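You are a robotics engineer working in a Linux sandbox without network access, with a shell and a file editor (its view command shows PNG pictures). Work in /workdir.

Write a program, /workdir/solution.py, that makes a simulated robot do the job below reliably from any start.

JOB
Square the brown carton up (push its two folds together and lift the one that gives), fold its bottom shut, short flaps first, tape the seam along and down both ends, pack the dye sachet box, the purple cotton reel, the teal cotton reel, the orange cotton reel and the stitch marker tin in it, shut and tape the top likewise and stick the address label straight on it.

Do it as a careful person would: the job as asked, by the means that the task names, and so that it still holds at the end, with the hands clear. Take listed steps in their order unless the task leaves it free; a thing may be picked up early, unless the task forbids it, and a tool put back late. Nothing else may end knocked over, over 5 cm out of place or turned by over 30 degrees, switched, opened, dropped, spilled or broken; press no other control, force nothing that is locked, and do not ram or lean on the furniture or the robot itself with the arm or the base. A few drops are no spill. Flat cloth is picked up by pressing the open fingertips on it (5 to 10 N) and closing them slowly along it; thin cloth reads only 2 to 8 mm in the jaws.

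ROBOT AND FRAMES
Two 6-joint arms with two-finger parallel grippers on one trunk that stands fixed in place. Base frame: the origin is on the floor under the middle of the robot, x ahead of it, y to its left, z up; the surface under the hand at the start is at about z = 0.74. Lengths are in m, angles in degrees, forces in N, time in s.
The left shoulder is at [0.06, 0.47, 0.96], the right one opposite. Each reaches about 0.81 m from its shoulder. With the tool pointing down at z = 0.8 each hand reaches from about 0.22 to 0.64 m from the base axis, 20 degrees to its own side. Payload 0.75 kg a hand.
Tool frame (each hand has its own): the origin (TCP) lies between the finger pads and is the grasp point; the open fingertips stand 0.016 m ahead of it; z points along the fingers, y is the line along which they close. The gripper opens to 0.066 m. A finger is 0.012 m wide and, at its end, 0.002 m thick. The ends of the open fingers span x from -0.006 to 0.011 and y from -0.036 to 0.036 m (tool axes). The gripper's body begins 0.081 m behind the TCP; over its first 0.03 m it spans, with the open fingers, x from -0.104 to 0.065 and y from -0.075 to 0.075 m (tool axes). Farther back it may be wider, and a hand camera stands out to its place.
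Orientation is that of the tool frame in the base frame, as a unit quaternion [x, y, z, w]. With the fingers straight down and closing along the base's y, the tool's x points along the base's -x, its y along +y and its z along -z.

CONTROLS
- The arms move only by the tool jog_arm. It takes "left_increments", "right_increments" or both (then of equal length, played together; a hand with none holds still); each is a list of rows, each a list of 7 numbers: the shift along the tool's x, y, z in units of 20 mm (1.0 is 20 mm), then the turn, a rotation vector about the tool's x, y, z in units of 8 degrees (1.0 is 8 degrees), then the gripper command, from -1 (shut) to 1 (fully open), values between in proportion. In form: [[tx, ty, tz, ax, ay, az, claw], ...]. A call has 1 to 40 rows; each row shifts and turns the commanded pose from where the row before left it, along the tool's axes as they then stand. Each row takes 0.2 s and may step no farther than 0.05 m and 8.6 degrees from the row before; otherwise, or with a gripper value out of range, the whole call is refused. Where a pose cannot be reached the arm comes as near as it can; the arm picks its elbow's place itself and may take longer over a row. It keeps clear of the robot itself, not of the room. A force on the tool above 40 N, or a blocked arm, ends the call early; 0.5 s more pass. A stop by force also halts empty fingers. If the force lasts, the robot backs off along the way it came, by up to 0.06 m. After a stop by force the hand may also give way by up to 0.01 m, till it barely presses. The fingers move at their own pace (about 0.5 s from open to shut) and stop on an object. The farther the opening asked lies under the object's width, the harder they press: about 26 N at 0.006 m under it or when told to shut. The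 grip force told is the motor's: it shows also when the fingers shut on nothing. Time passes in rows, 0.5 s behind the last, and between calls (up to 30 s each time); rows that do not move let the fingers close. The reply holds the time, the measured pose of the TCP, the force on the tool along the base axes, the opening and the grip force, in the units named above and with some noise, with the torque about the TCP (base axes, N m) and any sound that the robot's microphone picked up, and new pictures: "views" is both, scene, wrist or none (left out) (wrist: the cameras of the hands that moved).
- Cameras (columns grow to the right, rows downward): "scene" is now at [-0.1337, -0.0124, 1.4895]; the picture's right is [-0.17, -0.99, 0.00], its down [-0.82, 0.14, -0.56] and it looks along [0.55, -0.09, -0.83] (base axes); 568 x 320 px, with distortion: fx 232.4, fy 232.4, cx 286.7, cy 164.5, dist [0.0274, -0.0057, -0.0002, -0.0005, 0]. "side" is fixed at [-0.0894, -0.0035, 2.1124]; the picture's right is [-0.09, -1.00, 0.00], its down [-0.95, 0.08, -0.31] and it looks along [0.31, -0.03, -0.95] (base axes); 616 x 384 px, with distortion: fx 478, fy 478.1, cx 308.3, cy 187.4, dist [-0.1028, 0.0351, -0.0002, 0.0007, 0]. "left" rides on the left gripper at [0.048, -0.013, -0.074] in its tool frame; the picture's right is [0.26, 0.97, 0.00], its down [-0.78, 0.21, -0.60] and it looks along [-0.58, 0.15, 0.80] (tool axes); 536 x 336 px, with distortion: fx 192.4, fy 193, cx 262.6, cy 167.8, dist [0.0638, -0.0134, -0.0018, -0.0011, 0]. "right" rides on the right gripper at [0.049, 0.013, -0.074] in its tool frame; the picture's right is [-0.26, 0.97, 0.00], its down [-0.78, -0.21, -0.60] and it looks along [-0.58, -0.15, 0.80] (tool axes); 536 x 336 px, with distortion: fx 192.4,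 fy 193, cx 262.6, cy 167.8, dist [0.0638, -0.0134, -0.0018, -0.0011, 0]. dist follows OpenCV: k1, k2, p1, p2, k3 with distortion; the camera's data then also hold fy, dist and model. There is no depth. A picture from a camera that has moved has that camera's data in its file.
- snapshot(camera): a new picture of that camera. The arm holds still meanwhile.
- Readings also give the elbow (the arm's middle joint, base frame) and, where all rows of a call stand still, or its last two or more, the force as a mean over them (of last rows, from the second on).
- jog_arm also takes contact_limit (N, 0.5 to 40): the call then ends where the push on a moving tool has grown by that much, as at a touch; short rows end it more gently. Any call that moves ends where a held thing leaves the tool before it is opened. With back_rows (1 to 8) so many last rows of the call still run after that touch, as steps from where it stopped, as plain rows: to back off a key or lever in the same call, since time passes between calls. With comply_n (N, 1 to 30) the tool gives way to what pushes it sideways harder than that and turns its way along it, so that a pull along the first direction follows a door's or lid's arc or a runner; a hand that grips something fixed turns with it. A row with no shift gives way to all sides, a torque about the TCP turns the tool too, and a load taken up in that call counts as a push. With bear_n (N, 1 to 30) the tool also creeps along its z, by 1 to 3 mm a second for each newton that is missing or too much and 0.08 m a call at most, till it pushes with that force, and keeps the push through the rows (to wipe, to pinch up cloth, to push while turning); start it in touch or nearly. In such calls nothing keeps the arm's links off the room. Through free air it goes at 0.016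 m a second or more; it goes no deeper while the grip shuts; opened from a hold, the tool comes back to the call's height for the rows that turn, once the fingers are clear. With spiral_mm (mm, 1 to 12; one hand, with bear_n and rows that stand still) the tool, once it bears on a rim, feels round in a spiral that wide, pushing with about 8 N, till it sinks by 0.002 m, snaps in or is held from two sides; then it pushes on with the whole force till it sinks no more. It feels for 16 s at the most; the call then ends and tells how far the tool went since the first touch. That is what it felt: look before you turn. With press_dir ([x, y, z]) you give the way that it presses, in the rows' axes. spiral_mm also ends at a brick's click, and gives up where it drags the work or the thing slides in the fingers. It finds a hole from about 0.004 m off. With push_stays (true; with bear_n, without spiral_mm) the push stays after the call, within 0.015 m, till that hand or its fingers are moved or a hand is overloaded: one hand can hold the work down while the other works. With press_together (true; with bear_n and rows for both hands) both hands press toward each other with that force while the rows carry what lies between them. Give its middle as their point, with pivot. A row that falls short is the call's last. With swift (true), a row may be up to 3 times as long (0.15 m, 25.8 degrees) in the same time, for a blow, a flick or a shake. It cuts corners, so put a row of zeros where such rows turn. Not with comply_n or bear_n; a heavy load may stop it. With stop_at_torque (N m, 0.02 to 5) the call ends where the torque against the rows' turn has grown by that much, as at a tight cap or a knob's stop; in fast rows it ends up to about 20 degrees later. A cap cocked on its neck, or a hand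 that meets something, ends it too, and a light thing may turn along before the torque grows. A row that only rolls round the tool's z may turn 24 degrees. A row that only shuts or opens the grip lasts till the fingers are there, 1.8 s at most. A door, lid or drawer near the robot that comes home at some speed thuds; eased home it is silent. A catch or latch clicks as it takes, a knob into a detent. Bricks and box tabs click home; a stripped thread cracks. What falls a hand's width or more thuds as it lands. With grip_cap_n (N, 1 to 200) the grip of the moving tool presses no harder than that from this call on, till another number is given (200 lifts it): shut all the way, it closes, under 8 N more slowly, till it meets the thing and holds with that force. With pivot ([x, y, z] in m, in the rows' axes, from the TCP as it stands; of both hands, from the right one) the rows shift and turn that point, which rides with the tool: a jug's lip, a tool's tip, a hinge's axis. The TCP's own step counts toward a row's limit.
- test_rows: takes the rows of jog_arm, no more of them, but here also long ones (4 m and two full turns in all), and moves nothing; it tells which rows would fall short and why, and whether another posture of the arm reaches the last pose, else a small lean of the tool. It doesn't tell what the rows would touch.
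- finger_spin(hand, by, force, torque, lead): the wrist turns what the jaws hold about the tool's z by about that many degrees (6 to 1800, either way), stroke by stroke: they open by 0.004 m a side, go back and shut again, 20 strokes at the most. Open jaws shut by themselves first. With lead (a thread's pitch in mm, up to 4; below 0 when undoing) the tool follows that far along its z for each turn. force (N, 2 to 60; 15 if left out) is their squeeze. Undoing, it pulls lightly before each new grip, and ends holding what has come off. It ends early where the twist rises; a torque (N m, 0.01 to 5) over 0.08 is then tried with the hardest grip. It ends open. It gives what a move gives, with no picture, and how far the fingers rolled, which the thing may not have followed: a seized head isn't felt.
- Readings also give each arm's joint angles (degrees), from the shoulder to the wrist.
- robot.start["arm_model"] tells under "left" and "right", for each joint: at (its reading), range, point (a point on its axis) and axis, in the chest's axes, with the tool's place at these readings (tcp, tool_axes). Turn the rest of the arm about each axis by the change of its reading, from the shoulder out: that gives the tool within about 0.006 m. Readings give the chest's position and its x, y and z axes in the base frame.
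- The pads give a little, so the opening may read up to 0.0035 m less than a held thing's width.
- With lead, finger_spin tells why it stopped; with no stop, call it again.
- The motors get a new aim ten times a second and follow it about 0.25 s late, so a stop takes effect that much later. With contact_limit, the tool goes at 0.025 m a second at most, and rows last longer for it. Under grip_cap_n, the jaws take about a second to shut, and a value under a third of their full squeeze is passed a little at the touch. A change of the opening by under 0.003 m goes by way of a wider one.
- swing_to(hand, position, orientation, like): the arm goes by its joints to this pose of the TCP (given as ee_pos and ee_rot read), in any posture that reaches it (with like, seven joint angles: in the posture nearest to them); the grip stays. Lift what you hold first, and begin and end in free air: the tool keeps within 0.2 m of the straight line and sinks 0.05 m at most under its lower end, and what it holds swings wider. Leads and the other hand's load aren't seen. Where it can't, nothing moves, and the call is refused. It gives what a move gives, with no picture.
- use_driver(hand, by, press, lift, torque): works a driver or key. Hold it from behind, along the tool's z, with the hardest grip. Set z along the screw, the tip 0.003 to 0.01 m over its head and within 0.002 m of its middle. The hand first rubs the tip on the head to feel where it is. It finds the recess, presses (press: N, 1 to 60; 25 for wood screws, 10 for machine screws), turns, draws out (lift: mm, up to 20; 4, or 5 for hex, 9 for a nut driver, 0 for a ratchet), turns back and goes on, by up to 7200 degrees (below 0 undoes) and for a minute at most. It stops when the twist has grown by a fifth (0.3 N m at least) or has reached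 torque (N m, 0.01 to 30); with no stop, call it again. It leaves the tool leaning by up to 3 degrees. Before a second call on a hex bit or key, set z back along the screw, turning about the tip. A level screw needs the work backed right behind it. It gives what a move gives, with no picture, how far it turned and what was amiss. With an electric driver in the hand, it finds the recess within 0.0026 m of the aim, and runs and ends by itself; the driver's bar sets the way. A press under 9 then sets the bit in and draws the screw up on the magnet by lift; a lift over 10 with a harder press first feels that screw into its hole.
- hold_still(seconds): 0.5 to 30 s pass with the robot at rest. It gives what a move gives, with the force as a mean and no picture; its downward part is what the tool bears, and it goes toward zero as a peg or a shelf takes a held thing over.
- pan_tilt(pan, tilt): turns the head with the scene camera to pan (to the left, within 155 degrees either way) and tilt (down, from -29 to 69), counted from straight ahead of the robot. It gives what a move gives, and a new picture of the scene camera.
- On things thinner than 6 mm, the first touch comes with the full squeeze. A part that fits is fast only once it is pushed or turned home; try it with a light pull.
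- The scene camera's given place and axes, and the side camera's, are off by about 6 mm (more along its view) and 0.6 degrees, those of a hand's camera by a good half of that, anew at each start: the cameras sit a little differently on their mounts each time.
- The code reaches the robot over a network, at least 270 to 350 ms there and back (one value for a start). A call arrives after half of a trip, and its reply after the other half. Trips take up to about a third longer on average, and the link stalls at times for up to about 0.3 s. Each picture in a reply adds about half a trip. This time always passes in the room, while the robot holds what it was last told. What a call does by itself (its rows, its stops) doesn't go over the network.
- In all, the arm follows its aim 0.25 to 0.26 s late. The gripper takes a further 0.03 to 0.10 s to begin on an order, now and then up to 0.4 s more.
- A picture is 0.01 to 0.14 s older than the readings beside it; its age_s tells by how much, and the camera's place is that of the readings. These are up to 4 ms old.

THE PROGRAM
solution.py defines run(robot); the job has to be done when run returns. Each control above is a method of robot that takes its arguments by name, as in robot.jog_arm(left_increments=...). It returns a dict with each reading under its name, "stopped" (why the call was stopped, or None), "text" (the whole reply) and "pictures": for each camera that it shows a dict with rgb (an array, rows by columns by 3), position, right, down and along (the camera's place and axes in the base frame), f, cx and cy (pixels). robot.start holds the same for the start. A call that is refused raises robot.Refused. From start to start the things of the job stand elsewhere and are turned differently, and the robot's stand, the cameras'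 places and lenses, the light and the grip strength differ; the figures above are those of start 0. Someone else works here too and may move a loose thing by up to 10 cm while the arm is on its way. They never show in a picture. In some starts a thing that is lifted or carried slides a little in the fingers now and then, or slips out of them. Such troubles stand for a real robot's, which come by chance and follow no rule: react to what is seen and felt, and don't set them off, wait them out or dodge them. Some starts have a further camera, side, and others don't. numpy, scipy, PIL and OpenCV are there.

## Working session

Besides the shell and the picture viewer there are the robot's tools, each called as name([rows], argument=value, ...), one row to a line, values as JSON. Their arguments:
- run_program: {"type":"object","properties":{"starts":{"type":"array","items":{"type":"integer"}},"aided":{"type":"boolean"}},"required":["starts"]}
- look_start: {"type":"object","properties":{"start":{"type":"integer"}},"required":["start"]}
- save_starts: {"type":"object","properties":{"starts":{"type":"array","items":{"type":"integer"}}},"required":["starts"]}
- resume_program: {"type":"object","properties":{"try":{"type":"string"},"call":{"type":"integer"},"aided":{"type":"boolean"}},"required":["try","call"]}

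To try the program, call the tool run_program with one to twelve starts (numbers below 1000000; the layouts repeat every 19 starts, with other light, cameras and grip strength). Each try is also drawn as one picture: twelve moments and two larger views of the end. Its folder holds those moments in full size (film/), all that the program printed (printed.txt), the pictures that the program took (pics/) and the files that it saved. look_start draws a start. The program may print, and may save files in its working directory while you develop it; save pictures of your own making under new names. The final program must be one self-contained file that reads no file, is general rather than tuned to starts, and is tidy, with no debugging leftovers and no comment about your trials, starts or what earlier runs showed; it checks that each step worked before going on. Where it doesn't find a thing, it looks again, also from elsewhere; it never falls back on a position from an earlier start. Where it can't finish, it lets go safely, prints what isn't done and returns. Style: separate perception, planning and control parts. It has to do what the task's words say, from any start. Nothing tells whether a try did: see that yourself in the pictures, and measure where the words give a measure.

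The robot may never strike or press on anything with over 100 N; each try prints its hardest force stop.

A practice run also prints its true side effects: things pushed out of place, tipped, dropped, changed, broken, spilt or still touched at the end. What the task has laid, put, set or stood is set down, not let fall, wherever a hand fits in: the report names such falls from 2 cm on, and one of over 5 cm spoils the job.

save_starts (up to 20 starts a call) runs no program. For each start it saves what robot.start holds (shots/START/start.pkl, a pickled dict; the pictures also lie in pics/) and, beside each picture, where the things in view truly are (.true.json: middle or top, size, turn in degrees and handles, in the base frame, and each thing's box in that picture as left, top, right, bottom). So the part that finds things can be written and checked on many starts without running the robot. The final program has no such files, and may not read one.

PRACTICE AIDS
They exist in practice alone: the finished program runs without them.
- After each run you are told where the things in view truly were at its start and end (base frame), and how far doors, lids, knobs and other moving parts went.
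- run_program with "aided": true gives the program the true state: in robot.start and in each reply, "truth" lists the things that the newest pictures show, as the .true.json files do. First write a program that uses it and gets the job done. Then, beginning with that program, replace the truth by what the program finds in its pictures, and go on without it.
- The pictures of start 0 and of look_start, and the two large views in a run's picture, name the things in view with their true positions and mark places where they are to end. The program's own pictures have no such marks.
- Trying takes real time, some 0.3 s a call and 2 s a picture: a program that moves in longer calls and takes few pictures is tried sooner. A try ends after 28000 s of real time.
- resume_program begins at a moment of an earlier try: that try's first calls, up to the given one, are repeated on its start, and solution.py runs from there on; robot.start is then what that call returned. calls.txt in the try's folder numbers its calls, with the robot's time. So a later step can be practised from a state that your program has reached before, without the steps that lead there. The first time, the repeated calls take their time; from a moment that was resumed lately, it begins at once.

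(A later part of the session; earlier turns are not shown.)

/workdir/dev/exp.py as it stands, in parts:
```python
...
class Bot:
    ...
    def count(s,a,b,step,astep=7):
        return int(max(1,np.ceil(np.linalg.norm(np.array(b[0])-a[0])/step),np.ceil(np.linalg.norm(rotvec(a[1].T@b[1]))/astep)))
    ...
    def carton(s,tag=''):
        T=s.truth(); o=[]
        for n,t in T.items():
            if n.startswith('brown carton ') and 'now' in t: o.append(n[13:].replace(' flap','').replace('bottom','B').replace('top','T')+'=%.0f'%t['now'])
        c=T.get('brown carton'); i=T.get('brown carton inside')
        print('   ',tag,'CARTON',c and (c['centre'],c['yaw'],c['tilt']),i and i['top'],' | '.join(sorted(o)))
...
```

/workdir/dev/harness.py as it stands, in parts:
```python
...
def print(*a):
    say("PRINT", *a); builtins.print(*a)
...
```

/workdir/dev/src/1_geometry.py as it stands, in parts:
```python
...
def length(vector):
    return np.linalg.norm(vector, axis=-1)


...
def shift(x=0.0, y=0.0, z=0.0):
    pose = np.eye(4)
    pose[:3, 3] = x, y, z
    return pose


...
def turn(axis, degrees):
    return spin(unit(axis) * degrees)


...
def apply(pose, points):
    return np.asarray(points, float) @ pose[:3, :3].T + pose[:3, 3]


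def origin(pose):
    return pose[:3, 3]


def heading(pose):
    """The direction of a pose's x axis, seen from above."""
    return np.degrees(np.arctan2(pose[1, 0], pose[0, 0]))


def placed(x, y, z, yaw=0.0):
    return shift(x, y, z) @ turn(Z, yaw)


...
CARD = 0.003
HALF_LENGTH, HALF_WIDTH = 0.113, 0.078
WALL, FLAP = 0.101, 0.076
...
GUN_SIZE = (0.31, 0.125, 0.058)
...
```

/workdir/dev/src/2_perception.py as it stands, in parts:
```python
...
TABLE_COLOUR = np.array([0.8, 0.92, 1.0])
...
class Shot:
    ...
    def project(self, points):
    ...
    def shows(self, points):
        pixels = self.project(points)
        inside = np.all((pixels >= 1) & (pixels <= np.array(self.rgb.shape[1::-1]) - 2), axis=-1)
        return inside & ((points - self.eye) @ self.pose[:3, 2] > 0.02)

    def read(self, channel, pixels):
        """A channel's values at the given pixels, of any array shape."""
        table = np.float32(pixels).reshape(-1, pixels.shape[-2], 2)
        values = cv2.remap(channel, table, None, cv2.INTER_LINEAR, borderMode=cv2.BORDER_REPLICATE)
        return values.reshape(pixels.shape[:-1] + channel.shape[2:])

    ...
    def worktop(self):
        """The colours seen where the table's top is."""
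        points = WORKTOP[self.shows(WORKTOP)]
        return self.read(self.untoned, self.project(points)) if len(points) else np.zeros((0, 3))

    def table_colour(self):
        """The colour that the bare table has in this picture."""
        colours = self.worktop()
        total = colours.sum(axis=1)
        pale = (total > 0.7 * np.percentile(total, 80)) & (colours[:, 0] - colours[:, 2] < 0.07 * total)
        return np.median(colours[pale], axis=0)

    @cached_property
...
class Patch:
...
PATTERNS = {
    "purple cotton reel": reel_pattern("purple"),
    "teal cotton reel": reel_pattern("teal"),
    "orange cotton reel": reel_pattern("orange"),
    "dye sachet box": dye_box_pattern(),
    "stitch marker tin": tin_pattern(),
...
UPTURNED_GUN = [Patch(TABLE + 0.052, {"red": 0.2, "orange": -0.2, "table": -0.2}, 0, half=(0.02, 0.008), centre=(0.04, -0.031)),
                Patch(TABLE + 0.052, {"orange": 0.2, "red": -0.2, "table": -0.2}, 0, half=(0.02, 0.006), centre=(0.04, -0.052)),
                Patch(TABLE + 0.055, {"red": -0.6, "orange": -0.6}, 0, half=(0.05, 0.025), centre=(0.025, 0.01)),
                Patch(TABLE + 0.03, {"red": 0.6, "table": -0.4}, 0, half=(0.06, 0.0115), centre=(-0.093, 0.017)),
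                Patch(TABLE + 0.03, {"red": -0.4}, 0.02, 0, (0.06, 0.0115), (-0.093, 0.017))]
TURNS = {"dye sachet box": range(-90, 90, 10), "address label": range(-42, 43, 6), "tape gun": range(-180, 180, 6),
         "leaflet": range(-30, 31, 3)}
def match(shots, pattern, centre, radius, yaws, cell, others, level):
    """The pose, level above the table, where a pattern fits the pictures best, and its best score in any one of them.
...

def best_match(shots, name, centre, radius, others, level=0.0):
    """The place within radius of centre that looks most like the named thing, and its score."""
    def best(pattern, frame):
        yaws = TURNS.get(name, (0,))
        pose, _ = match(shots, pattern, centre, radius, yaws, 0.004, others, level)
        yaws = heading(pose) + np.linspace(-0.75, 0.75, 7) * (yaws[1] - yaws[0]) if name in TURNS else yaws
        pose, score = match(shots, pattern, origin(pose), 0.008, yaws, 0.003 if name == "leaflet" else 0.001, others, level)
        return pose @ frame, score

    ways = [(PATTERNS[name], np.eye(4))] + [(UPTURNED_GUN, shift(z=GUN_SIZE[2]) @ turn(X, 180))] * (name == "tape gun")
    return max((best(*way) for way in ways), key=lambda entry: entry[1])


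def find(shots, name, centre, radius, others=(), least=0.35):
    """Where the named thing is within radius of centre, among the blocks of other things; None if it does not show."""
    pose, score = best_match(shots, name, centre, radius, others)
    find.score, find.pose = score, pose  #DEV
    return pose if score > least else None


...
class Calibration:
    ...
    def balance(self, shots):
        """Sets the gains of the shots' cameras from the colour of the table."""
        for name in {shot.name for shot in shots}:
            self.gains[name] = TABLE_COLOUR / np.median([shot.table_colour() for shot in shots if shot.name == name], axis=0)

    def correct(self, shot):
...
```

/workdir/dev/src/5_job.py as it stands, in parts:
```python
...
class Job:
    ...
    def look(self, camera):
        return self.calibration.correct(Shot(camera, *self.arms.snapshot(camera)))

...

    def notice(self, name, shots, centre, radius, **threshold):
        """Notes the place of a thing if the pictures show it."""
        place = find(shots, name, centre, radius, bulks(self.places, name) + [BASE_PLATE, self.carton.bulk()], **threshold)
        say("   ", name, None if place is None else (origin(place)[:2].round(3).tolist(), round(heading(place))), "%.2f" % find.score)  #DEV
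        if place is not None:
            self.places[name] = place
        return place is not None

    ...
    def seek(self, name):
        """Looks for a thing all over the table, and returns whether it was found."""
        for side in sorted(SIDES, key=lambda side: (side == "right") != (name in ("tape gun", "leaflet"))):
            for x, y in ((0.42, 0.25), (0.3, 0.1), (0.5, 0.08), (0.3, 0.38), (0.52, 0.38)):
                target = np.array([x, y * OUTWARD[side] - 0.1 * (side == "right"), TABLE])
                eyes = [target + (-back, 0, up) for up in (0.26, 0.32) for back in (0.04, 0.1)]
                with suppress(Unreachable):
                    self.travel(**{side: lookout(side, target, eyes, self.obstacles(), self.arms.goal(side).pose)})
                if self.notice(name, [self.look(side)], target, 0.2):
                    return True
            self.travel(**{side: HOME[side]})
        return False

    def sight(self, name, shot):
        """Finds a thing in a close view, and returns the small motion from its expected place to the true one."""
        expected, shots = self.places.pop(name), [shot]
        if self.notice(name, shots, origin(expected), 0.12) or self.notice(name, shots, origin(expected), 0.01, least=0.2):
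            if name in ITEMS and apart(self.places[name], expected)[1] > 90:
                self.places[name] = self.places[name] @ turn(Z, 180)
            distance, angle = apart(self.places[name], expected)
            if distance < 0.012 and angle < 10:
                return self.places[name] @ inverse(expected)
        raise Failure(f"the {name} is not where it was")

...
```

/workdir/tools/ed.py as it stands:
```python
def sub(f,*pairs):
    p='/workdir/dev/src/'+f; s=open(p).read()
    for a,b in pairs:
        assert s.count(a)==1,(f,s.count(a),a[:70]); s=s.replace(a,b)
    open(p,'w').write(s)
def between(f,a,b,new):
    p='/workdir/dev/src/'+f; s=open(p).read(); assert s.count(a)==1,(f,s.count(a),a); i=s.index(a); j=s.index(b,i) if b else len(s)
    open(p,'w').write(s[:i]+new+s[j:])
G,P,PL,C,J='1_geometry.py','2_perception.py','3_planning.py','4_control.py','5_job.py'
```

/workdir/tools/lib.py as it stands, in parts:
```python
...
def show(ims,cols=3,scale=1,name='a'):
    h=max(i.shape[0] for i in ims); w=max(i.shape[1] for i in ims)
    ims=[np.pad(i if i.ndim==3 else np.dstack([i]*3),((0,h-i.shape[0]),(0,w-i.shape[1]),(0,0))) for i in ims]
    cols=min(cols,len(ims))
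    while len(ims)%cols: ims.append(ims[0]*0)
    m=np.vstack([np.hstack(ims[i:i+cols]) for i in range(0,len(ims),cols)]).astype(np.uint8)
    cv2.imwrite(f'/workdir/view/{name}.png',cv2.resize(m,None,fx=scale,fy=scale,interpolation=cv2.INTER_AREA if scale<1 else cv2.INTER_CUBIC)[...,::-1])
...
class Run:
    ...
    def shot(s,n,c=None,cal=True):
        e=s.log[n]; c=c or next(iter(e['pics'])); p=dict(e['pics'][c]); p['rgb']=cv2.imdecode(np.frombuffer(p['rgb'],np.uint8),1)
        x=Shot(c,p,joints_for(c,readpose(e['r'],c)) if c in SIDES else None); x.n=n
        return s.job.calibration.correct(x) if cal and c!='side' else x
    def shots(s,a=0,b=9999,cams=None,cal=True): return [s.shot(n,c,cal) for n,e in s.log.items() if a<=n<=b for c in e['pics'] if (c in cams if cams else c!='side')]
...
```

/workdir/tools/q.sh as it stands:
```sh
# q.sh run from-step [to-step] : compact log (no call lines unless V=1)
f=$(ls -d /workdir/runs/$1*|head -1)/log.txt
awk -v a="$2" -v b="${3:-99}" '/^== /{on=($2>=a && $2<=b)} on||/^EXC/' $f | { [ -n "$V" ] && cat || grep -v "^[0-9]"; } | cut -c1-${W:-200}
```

```bash
cd /workdir && python3 - <<'EOF' 2>&1 | grep -v Warn
exec(open('/workdir/tools/lib.py').read())
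R=Run('101_start111')
S=R.shots(0,45,cal=False)
for s in S:
    c=s.worktop(); t=c.sum(axis=1); print(s.n,s.name,len(c),np.percentile((c[:,0]-c[:,2])/t,(5,25,50)).round(3), s.table_colour().round(2))
r=[s for s in S if s.name=='right']
ims=[S[0].rgb[:,:536],S[1].rgb,r[0].rgb,r[-1].rgb]
R=Run('101_start116')
ns=[n for n,e in R.log.items() if e['name']=='snapshot' and 'take_gun' in str(e['where'])][:2]
ims+=[R.shot(n).rgb for n in ns]; print(ns)
show(ims,3,0.8)
EOF
```

```text
  return _methods._mean(a, axis=axis, dtype=dtype,
  ret = um.true_divide(
4 scene 2080 [-0.125 -0.112  0.009] [0.76 0.89 1.05]
5 scene 2080 [-0.125 -0.113  0.01 ] [0.73 0.86 1.01]
7 left 1487 [-0.088 -0.004  0.18 ] [0.57 0.66 0.73]
9 left 1475 [-0.102 -0.058  0.191] [0.55 0.66 0.74]
11 left 1326 [-0.098  0.023  0.194] [0.58 0.65 0.71]
13 left 1419 [-0.094  0.017  0.19 ] [0.58 0.67 0.75]
15 left 1526 [-0.107 -0.021  0.191] [0.63 0.74 0.83]
17 left 1200 [-0.1    0.03   0.197] [0.61 0.72 0.81]
19 left 1336 [-0.105  0.012  0.2  ] [0.7  0.84 0.95]
21 left 1342 [-0.094  0.016  0.19 ] [0.59 0.7  0.78]
23 left 1788 [-0.11  -0.096 -0.033] [0.6  0.71 0.8 ]
26 right 2080 [-0.1    0.026  0.055] [0.84 0.95 1.07]
28 right 2080 [-0.115 -0.103  0.039] [0.82 0.96 1.1 ]
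30 right 1280 [-0.112 -0.093  0.208] [0.9  1.06 1.23]
32 right 1105 [-0.125  0.072  0.252] [0.97 1.17 1.36]
34 right 1019 [-0.114  0.149  0.242] [0.89 1.03 1.19]
36 right 1016 [-0.097  0.217  0.236] [0.88 1.02 1.15]
38 right 1197 [-0.101 -0.006  0.228] [0.86 1.01 1.15]
40 right 2080 [-0.116 -0.026  0.152] [0.83 0.98 1.15]
42 right 694 [0.013 0.025 0.211] [nan nan nan]
45 right 1496 [-0.107  0.019  0.06 ] [0.92 1.1  1.26]
[172, 174]
```

View /workdir/view/a.png

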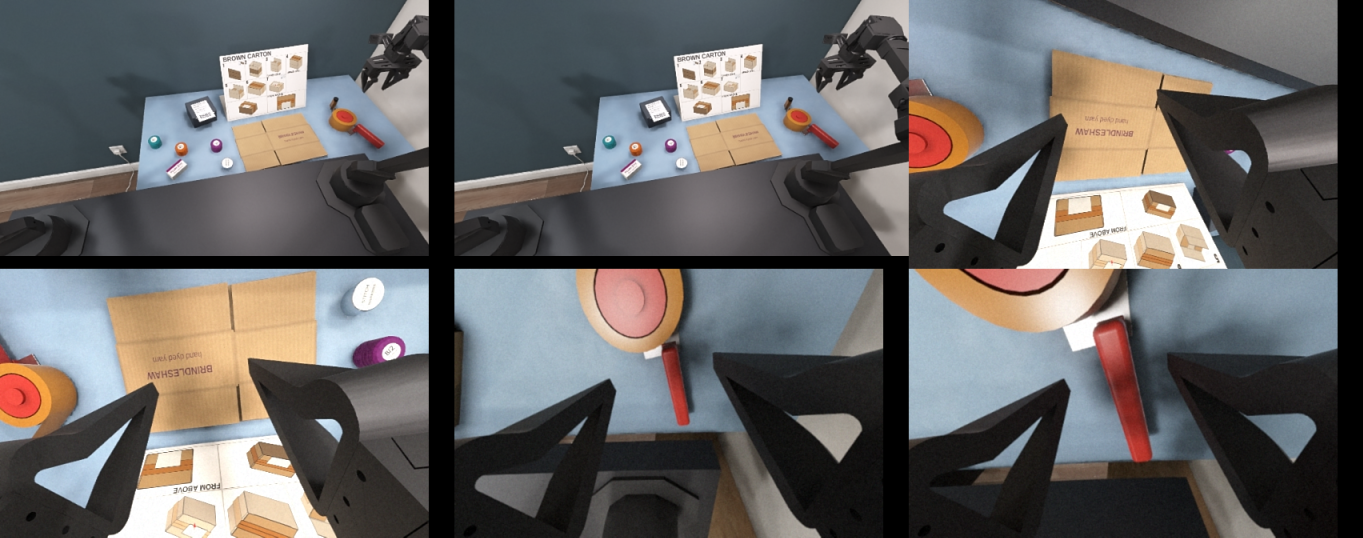

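```bash
cd /workdir && cat > /tmp/e6.py <<'EOF'
exec(open('/workdir/tools/ed.py').read())
sub(P,('''        """The colour that the bare table has in this picture."""
        colours = self.worktop()
        total = colours.sum(axis=1)
        pale = (total > 0.7 * np.percentile(total, 80)) & (colours[:, 0] - colours[:, 2] < 0.07 * total)
        return np.median(colours[pale], axis=0)
''','''        """The colour that the bare table has in this picture; None if too little of it shows."""
        colours = self.worktop()
        total = colours.sum(axis=1)
        pale = (total > 0.7 * np.percentile([0, *total], 80)) & (colours[:, 0] - colours[:, 2] < 0.07 * total)
        return np.median(colours[pale], axis=0) if pale.sum() > 20 else None
'''),
('''            self.gains[name] = TABLE_COLOUR / np.median([shot.table_colour() for shot in shots if shot.name == name], axis=0)
''','''            colours = [shot.table_colour() for shot in shots if shot.name == name]
            self.gains[name] = TABLE_COLOUR / np.median([colour for colour in colours if colour is not None] or [TABLE_COLOUR], axis=0)
'''),
('def best_match(shots, name, centre, radius, others, level=0.0):','def best_match(shots, name, centre, radius, others, level=0.0, upturned=False):'),
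('''def find(shots, name, centre, radius, others=(), least=0.35):
    """Where the named thing is within radius of centre, among the blocks of other things; None if it does not show."""
    pose, score = best_match(shots, name, centre, radius, others)
''','''def find(shots, name, centre, radius, others=(), least=0.35, upturned=(False,)):
    """Where the named thing is within radius of centre, among the blocks of other things; None if it does not show.

    For the tape gun, upturned lists the ways in which it may lie.
    """
    pose, score = max((best_match(shots, name, centre, radius, others, upturned=way) for way in upturned), key=lambda entry: entry[1])
'''))
between(P,'''    def best(pattern, frame):''','''def find(shots''','''    pattern, yaws = UPTURNED_GUN if upturned else PATTERNS[name], TURNS.get(name, (0,))
    pose, _ = match(shots, pattern, centre, radius, yaws, 0.004, others, level)
    yaws = heading(pose) + np.linspace(-0.75, 0.75, 7) * (yaws[1] - yaws[0]) if name in TURNS else yaws
    pose, score = match(shots, pattern, origin(pose), 0.008, yaws, 0.003 if name == "leaflet" else 0.001, others, level)
    return pose @ shift(z=GUN_SIZE[2]) @ turn(X, 180) if upturned else pose, score


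''')
sub(J,('def notice(self, name, shots, centre, radius, **threshold):','def notice(self, name, shots, centre, radius, **options):'),('**threshold)','**options)'),
('''        """Looks for a thing all over the table, and returns whether it was found."""
''','''        """Looks for a thing all over the table, and returns whether it was found."""
        upturned = (False, True) if name == "tape gun" and self.gun_home is not None else (False,)
'''),
('if self.notice(name, [self.look(side)], target, 0.2):','if self.notice(name, [self.look(side)], target, 0.2, upturned=upturned):'),
('''        expected, shots = self.places.pop(name), [shot]
        if self.notice(name, shots, origin(expected), 0.12) or self.notice(name, shots, origin(expected), 0.01, least=0.2):
''','''        expected = self.places.pop(name)
        notice = partial(self.notice, name, [shot], origin(expected), upturned=[expected[2, 2] < 0])
        if notice(0.12) or notice(0.01, least=0.2):
'''))
EOF
python3 /tmp/e6.py; tools/q.sh 101_start99 4 4 | grep "lane\|tape \[" | head -12;  tools/q.sh 101_start99 14 | grep "lane\|tape \[\|>> roller" | head -34 | cut -c1-150
```

```text
      lane left [-1. -0. -0.] [0.34 0.36 0.4 ] [0.16 0.16]
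      lane scene [-1. -0. -0.] [0.16 0.2  0.24] [0.17 0.16]
      lane left [0. 0. 1.] [0.03 0.43 0.44] [0.2 0. ]
      lane right [0. 0. 1.] [0.01 0.05 0.42] [0.04 0.08]
      lane scene [0. 0. 1.] [0.36 0.38 0.39] [0.17 0.18]
      lane right [1. 0. 0.] [0.34 0.35 0.36] [0.23 0.23]
   tape [1. 1. 1.]
   >> roller [145   0 -30] believed [145  -1 -33] lean -2 []
   >> roller [126   1   7] believed [108   6   3] lean 0 ['rip', 'rip']
   >> roller [ -1 -10  15] believed [-4 -4 13] lean 14 ['rip', 'rip', 'rip']
   >> roller [-138   -6   13] believed [-144   -3    8] lean 25 ['rip', 'rip', 'rip']
   >> roller [-122   -4    7] believed [-128   17   -3] lean 62 []
   >> roller [-122  -17  -21] believed [-106   16  -21] lean 35 ['snap']
   >> roller [-148  -27   61] believed [-151    0   52] lean 34 []
      lane left [-1. -0. -0.] [0.14 0.15 0.17] [0.17 0.13]
      lane scene [-1. -0. -0.] [0.16 0.17 0.2 ] [0.16 0.15]
      lane left [0. 0. 1.] [0.37 0.41 0.43] [0.19 0.05]
      lane right [0. 0. 1.] [0.01 0.03 0.43] [0.13 0.21]
      lane scene [0. 0. 1.] [0.34 0.38 0.39] [0.18 0.18]
      lane right [1. 0. 0.] [0.27 0.28 0.29] [0.21 0.21]
   tape [0.03 1.   1.  ]
      lane left [-1. -0. -0.] [0.14 0.15 0.16] [0.16 0.13]
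      lane scene [-1. -0. -0.] [0.16 0.18 0.21] [0.16 0.15]
      lane left [0. 0. 1.] [0.37 0.41 0.43] [0.2  0.05]
      lane right [0. 0. 1.] [0.27 0.4  0.43] [0.18 0.21]
      lane scene [0. 0. 1.] [0.34 0.37 0.4 ] [0.18 0.18]
      lane right [1. 0. 0.] [0.27 0.29 0.31] [0.21 0.21]
   tape [0.07 1.   1.  ]
   >> roller [145  -3 -29] believed [143  -1 -33] lean -2 []
   >> roller [132   0   2] believed [110   6   1] lean 2 ['rip', 'rip']
   >> roller [  2 -10  14] believed [-3 -3 13] lean 15 ['rip', 'rip', 'rip', 'rip']
   >> roller [-137  -10   12] believed [-143   -3    8] lean 25 ['rip', 'rip', 'rip']
   >> roller [-118   -5    9] believed [-125   18   -4] lean 64 []
   >> roller [-119  -20  -22] believed [-105   15  -22] lean 36 ['snap']
   >> roller [-148  -28   60] believed [-151    1   51] lean 34 []
      lane left [-1. -0. -0.] [0.14 0.15 0.16] [0.16 0.13]
      lane scene [-1. -0. -0.] [0.16 0.18 0.2 ] [0.16 0.16]
      lane left [0. 0. 1.] [0.37 0.41 0.43] [0.19 0.05]
      lane right [0. 0. 1.] [0.02 0.03 0.45] [0.15 0.23]
      lane scene [0. 0. 1.] [0.34 0.38 0.39] [0.18 0.18]
      lane right [1. 0. 0.] [0.27 0.28 0.29] [0.21 0.21]
```

```bash
cd /workdir && V=1 tools/q.sh 101_start99 14 | grep -v "lane\|confirm\|TEXT heard\|TRUE\|snap" | sed -n 1,42p | grep "roll\|lay_tape\|gun fit\|carton" | cut -c1-150; python3 - <<'EOF' 2>&1 | grep -v Warn
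exec(open('/workdir/tools/lib.py').read())
R=Run('101_start99')
a=R.marks[14]['n']
ns=[n for n,e in R.log.items() if n>a and e['name']=='snapshot' and 'look_at' in str(e['where']) and 'left' in e['pics']]
print(ns)
def crop(s,P,w=0.13):
    u=s.project(P); k=220/(s.focal[0]/length(s.eye-P)*w)
    return cv2.warpAffine(s.rgb,np.array([[k,0,220-u[0]*k],[0,k,170-u[1]*k]]),(440,340),flags=cv2.INTER_CUBIC)
P=apply(R.job.carton.rim,np.array([-0.11,0,-0.02]))
show([crop(R.shot(n),P) for n in (ns[1],ns[4],ns[-1])],3)
EOF
```

```text
423 t1013 lay_tape:2534 jog_ | l [ 0.283 -0.06   0.924] e[-4 -2  4] r0.6
424 t1016 lay_tape:2535 jog_ | l [ 0.282 -0.059  0.861] e[-5 -1  2] r0.3 F[-3  3 21] T0.61
425 t1020 roll:2517 jog_ | r [ 0.515 -0.2    1.003] e[-1  0  2] r0.1 o0.0217
   >> roller [145   0 -30] believed [145  -1 -33] lean -2 []
      gun fit [-0.0001  0.0001 -0.0046  0.0767 -2.4423 -0.0005] [61, 33] 0.8723404255319149
429 t1025 roll:2517 jog_ | r [ 0.5   -0.176  1.037] e[-9 14  1] r1.9 F[  6  -1 -10] T0.81 o0.0232
   >> roller [126   1   7] believed [108   6   3] lean 0 ['rip', 'rip']
431 t1035 roll:2517 jog_ | r [ 0.346 -0.085  1.052] e[-2 -1 -2] r1.0 F[4 4 1] T0.30 o0.0217
   >> roller [ -1 -10  15] believed [-4 -4 13] lean 14 ['rip', 'rip', 'rip']
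433 t1037 lay_tape:2542 jog_ | l [ 0.269 -0.046  0.922] e[-1  1  2] r0.2
435 t1048 lay_tape:2544 jog_ | l [ 0.387 -0.042  0.861] e[-3 -2  2] r0.6 F[ 2 -2 22] T0.18
436 t1055 roll:2517 jog_ | r [0.199 0.012 1.041] e[-2 -1 -3] r1.0 F[  1 -11  -6] T0.41 o0.0217
   >> roller [-138   -6   13] believed [-144   -3    8] lean 25 ['rip', 'rip', 'rip']
438 t1062 roll:2517 jog_ | r [0.131 0.067 0.96 ] e[-8  8 24] r6.9 F[-12  13  15] T0.50 o0.0220
   >> roller [-122   -4    7] believed [-128   17   -3] lean 62 []
440 t1066 roll:2517 jog_ | r [0.194 0.03  0.989] e[11  0 21] r4.3 F[-8 14  5] T0.41 o0.0229
442 t1070 roll:2517 jog_ | r [0.169 0.033 1.074] e[ 0 -1  3] r0.7 o0.0217
   >> roller [-148  -27   61] believed [-151    0   52] lean 34 []
445 t1077 lay_tape:2550 jog_ | l [ 0.406 -0.014  0.912] e[-1  1  3] r0.4
   carton [ 0.3611 -0.1079  0.792 ] -32.7 92.6 [90. 90. 90. 90.]
[454, 459, 466, 471, 523, 528, 535, 540, 593, 598, 605, 610, 662, 667, 674, 679, 733, 738, 745, 750, 803, 808]
```

View /workdir/view/a.png

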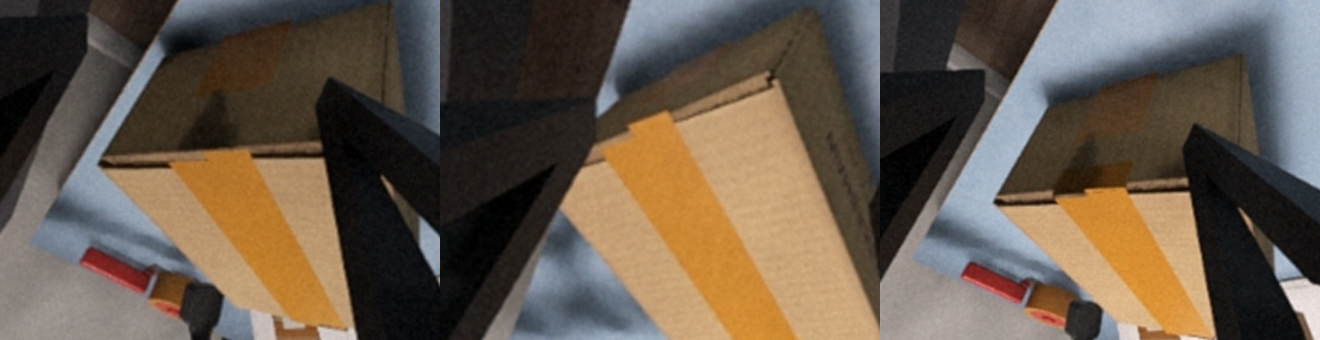

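```bash
cd /workdir && cat > tools/tapes.py <<'EOF'
import sys,glob,re
for d in sorted(sum((glob.glob(f'/workdir/runs/{p}*') for p in sys.argv[1:]),[])):
    L=open(d+'/log.txt').read().split('\n'); step=None; cur=[]
    for i,l in enumerate(L):
        if l.startswith('== '): step=l.split()[1]
        if 'gun fit' in l: cur=[]; fit=re.findall(r'-?\d+\.\d+',l); fit='fit %3.0f %3.0f %4.1f'%(float(fit[0])*1000,float(fit[2])*1000,float(fit[4])) if len(fit)>5 else ''
        if ' roll:' in l and 'jog_' in l: e=re.search(r'e\[(.*?)\] r([\d.]+)',l); last=e and ' '.join('%3s'%x for x in e.group(1).split())+' r%4s'%e.group(2)
        if '>>' in l:
            m=re.search(r'roller \[(.*?)\] believed \[(.*?)\] lean (-?\d+) (.*)',l)
            cur.append((last+' '+(' '.join('%4s'%x for x in m.group(1).split())+' L%3s'%m.group(3) if m else ' '*19),l.count('rip'),'snap' in l))
        if l.startswith('   tape [') and len(cur)>=5:
            print(d.split('/')[-1].replace('start','').ljust(8),step.rjust(2),fit,'|',cur[3][0],cur[3][1],'S'*cur[3][2],'|',cur[4][0],cur[4][1],'S'*cur[4][2],'|',l[8:]); cur=[]
EOF
python3 tools/tapes.py 083 091 101
```

```text
083_11    5 fit  -3  -2 -0.5 |  13  -2   5 r 0.9 -129    0  -52 L 52 2  |  10  -2   6 r 1.9 -133   -3  -53 L 33 0 S | [1. 1. 1.]
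083_11   15 fit  -2  -2 -3.3 |   8   0   1 r 0.8 -130  -11  -55 L 51 2 S |   5   0   4 r 2.6 -134   -6  -53 L 34 1 S | [1. 1. 1.]
083_12    5 fit  -2  -2  1.8 |  12  -3   4 r 1.1 -130   -4  -55 L 51 1  |   9  -1   8 r 2.6 -133   -4  -53 L 33 0 S | [1. 1. 1.]
083_12   15 fit  -4  -2  1.2 |  16  -4   0 r 1.6 -132  -23  -55 L 51 1  |  12  -3   7 r 2.7 -136  -26  -50 L 33 0 S | [0.4 1.  1. ]
083_12   15 fit  -1  -4  3.0 |  14  -3   0 r 1.5 -127  -10  -53 L 53 0  |  10  -3   3 r 3.0 -128  -12  -52 L 35 1 S | [0.4 1.  1. ]
083_12   15 fit  -1  -1  0.3 |   9  -3   0 r 1.5 -128  -13  -55 L 53 3 S |   9  -3   9 r 3.1 -130  -13  -52 L 34 1 S | [1. 1. 1.]
083_14    5 fit  -1   0 -1.1 |   8  -1   3 r 1.0 -130    0  -47 L 54 2  |  12  -3   6 r 1.4 -132   -2  -51 L 33 0 S | [1. 1. 1.]
083_14   15 fit  -0   0 -0.8 |   5  -2   3 r 0.8 -128    0  -45 L 55 2  |   6  -3   5 r 2.2 -131    1  -51 L 34 1 S | [1. 1. 1.]
083_16    5 fit  -2 -12 -0.0 |  10  -2   1 r 1.0 -129   -4  -54 L 52 2  |  10  -1   6 r 1.8 -130   -1  -53 L 34 0 S | [1. 1. 1.]
083_5     5 fit  -3  -2 -2.2 |  15  -1   2 r 1.3 -136   -1  -57 L 50 1  |  12   0   8 r 2.4 -138    1  -52 L 32 0 S | [1. 1. 1.]
083_5    15 fit  -3  -3 -1.0 |  12  -1  -3 r 1.2 -134    4  -58 L 51 2 S |   6   0   4 r 3.2 -137    2  -53 L 34 1 S | [1. 1. 1.]
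083_8     5 fit  -3  -2  0.2 |  13  -5   3 r 1.3 -129  -11  -52 L 51 2  |  11  -4   6 r 2.6 -132   -9  -52 L 32 0 S | [1. 1. 1.]
083_8    15 fit  -2  -1 -0.8 |  10  -3  -2 r 1.5 -129   -4  -56 L 51 2 S |   6  -3   5 r 2.7 -131   -2  -52 L 34 0 S | [1. 1. 1.]
091_16    4 fit  -3   2 -1.8 |  16  -5   7 r 1.5 -128    5  -46 L 52 2  |  12  -4   4 r 1.9 -131    5  -52 L 33 0 S | [1. 1. 1.]
091_16   14 fit  -6   2 -2.4 |  13  -2   2 r 1.2 -129    5  -52 L 52 3 S |   8  -1   4 r 2.1 -131    2  -52 L 34 1 S | [0.97 1.   1.  ]
091_17    4 fit  -2   0 -1.1 |  17  -4   1 r 1.6 -130   -2  -57 L 51 2  |  12  -4   8 r 2.1 -133    0  -52 L 33 0 S | [1. 1. 1.]
091_17   14 fit  -2   2 -2.5 |  14  -3   0 r 1.6 -131   -1  -52 L 52 3 S |   9  -2   4 r 2.0 -134    1  -52 L 34 0 S | [1. 1. 1.]
091_18    4 fit  -1  -6  0.7 |  14  -6  12 r 1.6 -129   -2  -49 L 49 2  |   9  -5  11 r 2.3 -135   -4  -51 L 31 0 S | [1. 1. 1.]
091_18   14 fit  -2  -6  1.5 |  18  -6   6 r 2.3 -129  -27  -52 L 49 1 S |  10  -5  11 r 2.9 -137  -27  -50 L 31 0  | [0.33 1.   1.  ]
091_18   14 fit  -2  -5  1.1 | -11   5  29 r 7.3 -122    0    8 L 64 0  |  -5   4  50 r 7.3 -120    0    8 L 42 0  | [1. 1. 1.]
091_21    4 fit  -2 134  0.1 |  16  -3   3 r 1.3 -121    4  -58 L 50 2  |  10  -1  10 r 3.7 -125    3  -51 L 33 0 S | [1. 1. 1.]
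091_21   14 fit  -4  -3 10.1 |  20  -4   1 r 2.1 -124  -13  -60 L 49 3 S |   9  -2   8 r 3.8 -129  -11  -51 L 32 1 S | [1. 1. 1.]
091_3     4 fit  -7 116  0.1 |  19  -3   3 r 2.1 -129   -1  -54 L 51 2  |  15  -4   8 r 3.1 -136   -1  -52 L 31 0 S | [1. 1. 1.]
091_3    14 fit  -7  -1 -1.4 |  17  -1   2 r 2.1 -133    2  -60 L 50 2 S |  11   1   8 r 2.8 -141    5  -56 L 31 0 S | [1. 1. 1.]
091_4     4 fit  -5  -3 -1.3 |  23  -7   9 r 2.0 -111    4  -39 L 52 1  |  18  -6   8 r 2.3 -113    4  -43 L 34 0 S | [1. 1. 1.]
091_9     4 fit  -4  -5  1.0 |  13  -3   1 r 1.4 -125    1  -64 L 49 1  |   6  -2  10 r 3.1 -130    3  -56 L 32 0 S | [1. 1. 1.]
091_9    14 fit  -4  -5  1.0 |  19  -6  -1 r 2.4 -128  -27  -62 L 49 1  |  10  -4   8 r 3.2 -132  -26  -51 L 32 0 S | [1. 1. 1.]
101_108   4 fit  -7  -3 -1.5 |  14  -4   3 r 1.2 -130   -5  -49 L 51 1  |  10  -4   4 r 1.8 -133   -6  -49 L 33 0 S | [1. 1. 1.]
101_108  14 fit  -6  -2 -1.5 |  16  -7  -1 r 2.1 -130  -16  -50 L 52 3 S |   9  -6   4 r 1.9 -132  -15  -46 L 34 0 S | [1. 1. 1.]
101_114   4 fit  -2  62  0.0 |  14  -2   1 r 1.6 -123    6  -55 L 51 2  |   9  -1   6 r 2.1 -125    6  -52 L 33 0 S | [1. 1. 1.]
101_114  14 fit  -3  -2 -0.6 |  13  -3  -1 r 1.5 -123    2  -54 L 51 3 S |   6  -2   3 r 2.4 -126    4  -51 L 34 0 S | [1. 1. 1.]
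101_119   4 fit  -3   2 -4.4 |  13  -3   1 r 1.3 -136   -6  -59 L 50 1  |  13  -2   8 r 2.7 -138    0  -52 L 33 0 S | [1. 1. 1.]
101_120   4 fit  -3  75  0.0 |  -6   2  24 r 6.9 -113   -2    6 L 64 0  |  17  -5   6 r 2.8 -117    1  -46 L 34 1 S | [1. 1. 1.]
101_120  14 fit  -4  44  0.0 |  12  -5   1 r 1.0 -124    0  -54 L 51 3 S |   6  -3   4 r 2.6 -127    0  -53 L 33 1 S | [1. 1. 1.]
101_99    4 fit  -0  -6 -2.2 |  -5   4  24 r 6.7 -115   -4    7 L 62 0  |  21  -7   3 r 3.1 -122  -13  -48 L 30 1 S | [1. 1. 1.]
101_99   14 fit  -0  -5 -2.4 |  -8   8  24 r 6.9 -122   -4    7 L 62 0  |  11   0  21 r 4.3 -122  -17  -21 L 35 0 S | [0.03 1.   1.  ]
101_99   14 fit   0  -4 -2.8 |  -6   9  22 r 7.3 -118   -5    9 L 64 0  |  11   0  19 r 4.5 -119  -20  -22 L 36 0 S | [0. 1. 1.]
101_99   14 fit   1  -4 -3.1 |  -8   7  21 r 7.6 -117   -4    9 L 64 0  |  11  -1  20 r 4.6 -117  -20  -23 L 36 1 S | [0.33 1.   0.97]
101_99   14 fit   0  -3 -2.8 |  -7   8  20 r 7.5 -119   -8    7 L 64 0  |  10  -1  17 r 4.7 -121  -26  -23 L 36 0 S | [0.33 1.   1.  ]
101_99   14 fit  -0  -7 -1.2 |  -7   8  20 r 8.0 -117   -5    8 L 64 0  |  12  -1  15 r 5.0 -115  -33  -21 L 38 0 S | [0.33 1.   1.  ]
101_99   14 fit  -2  77 -0.0 |  20  -7  -3 r 3.5 -125  -32  -51 L 49 1  |  16  -6   2 r 2.9 -131  -30  -49 L 30 0 S | [0.33 1.   1.  ]
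```

```bash
cd /workdir; python3 - <<'EOF'
import glob,re
for d in sorted(sum((glob.glob(f'/workdir/runs/{p}*') for p in ('083','091','101')),[])):
    cur=[];n=0
    for l in open(d+'/log.txt'):
        if l.startswith('== '): step=int(l.split()[1]); n=0
        m=re.search(r'roller \[(.*?)\] believed \[(.*?)\] lean (-?\d+) (.*)',l)
        if m: cur.append('%3s/%3s'%(m.group(1).split()[1],m.group(2).split()[1]))
        if l.startswith('   carton [') and cur:
            if step>10 and n<1: print(d.split('/')[-1].replace('start','').ljust(8),' '.join(cur),l[10:45])
            cur=[]; n+=1
EOF
```

```text
083_11     3/  2  -6/  2  -6/  5 -12/ -1 -11/ -1  -6/  4  -7/  2 [ 0.3454 -0.0722  0.792 ] -42.4 91.
083_12    -3/  3   2/  2  -1/  4  -7/ -1 -23/  5 -26/  7 -12/  2 [ 0.3448 -0.0771  0.792 ] -42.8 92.
083_14     1/ -1   0/  2  -3/ -5  -1/ -2   0/  0   1/  1   1/  0 [ 0.356  -0.1067  0.792 ] -34.0 91.
083_5     -4/  3  -1/  3   0/  5  -5/ -2   4/  5   2/  5   2/  3 [ 0.3403 -0.0794  0.792 ] -41.8 92.
083_8      5/  0   2/  4  -7/ -2  -9/ -3  -4/  0  -2/  3  -6/ -2 [ 0.3583 -0.1077  0.792 ] -33.3 91.
091_16     6/ -1  -6/  2  -3/  2  -6/ -2   5/  8   2/  8  -2/  0 [ 0.3385 -0.0886  0.792 ] -41.9 92.
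091_17     7/  1   0/  3  -7/ -1  -8/ -2  -1/  5   1/  7  -5/  2 [ 0.3574 -0.1038  0.792 ] -33.3 91.
091_18    -5/  1   3/  0   0/  2  -9/ -5 -27/ 10 -27/ 10  -9/ -3 [ 0.3426 -0.0746  0.792 ] -43.1 91.
091_21   -33/  2   1/  4   3/  3  -3/ -3 -13/  7 -11/  9 -16/  2 [ 0.3489 -0.0859  0.792 ] -38.7 91.
091_3      1/  4   9/ 10  -3/  3   0/  2   2/  6   5/ 11   5/  3 [ 0.3604 -0.102   0.792 ] -33.7 92.
091_4      6/ -1   0/  5  -8/ -3  -5/ -2   0/ 15  -8/ 16 -16/  2 [ 0.3583 -0.099   0.792 ] -35.4 93.
091_9    -12/ -1   6/  3  -3/  0  -7/ -3 -27/  4 -26/  8 -26/ -1 [ 0.3545 -0.1047  0.792 ] -34.3 92.
101_108  -10/ -2  -8/  0 -12/ -1 -16/ -5 -16/  5 -15/  5 -15/  0 [ 0.3373 -0.0957  0.792 ] -43.3 92.
101_114    0/ -1   1/  4  -1/  0  -4/ -2   2/  5   4/  6  -3/  1 [ 0.3609 -0.1046  0.792 ] -34.3 91.
101_120   -3/ -1   4/  2  -5/  1  -8/ -4   0/  6   0/  7  -4/ -3 [ 0.3418 -0.0877  0.792 ] -42.9 91.
101_99     0/ -1   1/  6 -10/ -4  -6/ -3  -4/ 17 -17/ 16 -27/  0 [ 0.3611 -0.1079  0.792 ] -32.7 92.
```

```bash
cd /workdir && cat > tools/ends.py <<'EOF'
# ends.py RUN:step[:k] ... : the near end of the tape, rectified
exec(open('/workdir/tools/lib.py').read())
ims=[]
for a in sys.argv[1:]:
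    r,st,*k=a.split(':'); R=Run(r); st=int(st); k=int(k[0]) if k else 0
    lo=R.marks[st]['n']; hi=R.marks[st+1]['n'] if st+1 in R.marks else 9999
    lines=open(R.dir+'/log.txt').read().split('\n'); n=0; found=[]; car=None
    import re
    for l in lines:
        w=l.split(' ')[0]
        if w.isdigit(): n=int(w)
        if l.startswith('   carton ['): car=[float(x) for x in re.findall(r'-?\d+\.?\d*',l)[:4]]
        if l.startswith('   tape [') and lo<=n<=hi: found.append((n,car))
    n,car=found[k]; n=min(m for m,e in R.log.items() if m>=n and 'left' in e['pics']); s=R.shot(n,'left')
    rim=placed(car[0],car[1],car[2]+WALL/2+CARD/2,car[3])
    v,u=np.mgrid[-0.05:0.1:0.0006,0.085:-0.085:-0.0006]
    P=np.stack([np.where(v<0,-HALF_LENGTH-v,-HALF_LENGTH),u,np.where(v<0,0,-v)],-1)
    im=np.clip(s.read(np.float32(s.rgb),s.project(apply(rim,P)))*np.where(v<0,1,1.6)[...,None],0,255).astype(np.uint8).copy()
    cv2.putText(im,a.replace('start',''),(3,14),0,0.5,(255,255,0),1); ims.append(im)
show(ims,5)
EOF
python3 tools/ends.py 091_start18:14 083_start12:15 091_start9:14 101_start108:14 091_start21:14 101_start120:4 101_start99:4 101_start114:14 091_start17:14 101_start114:4
```

```text
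(no output)
```

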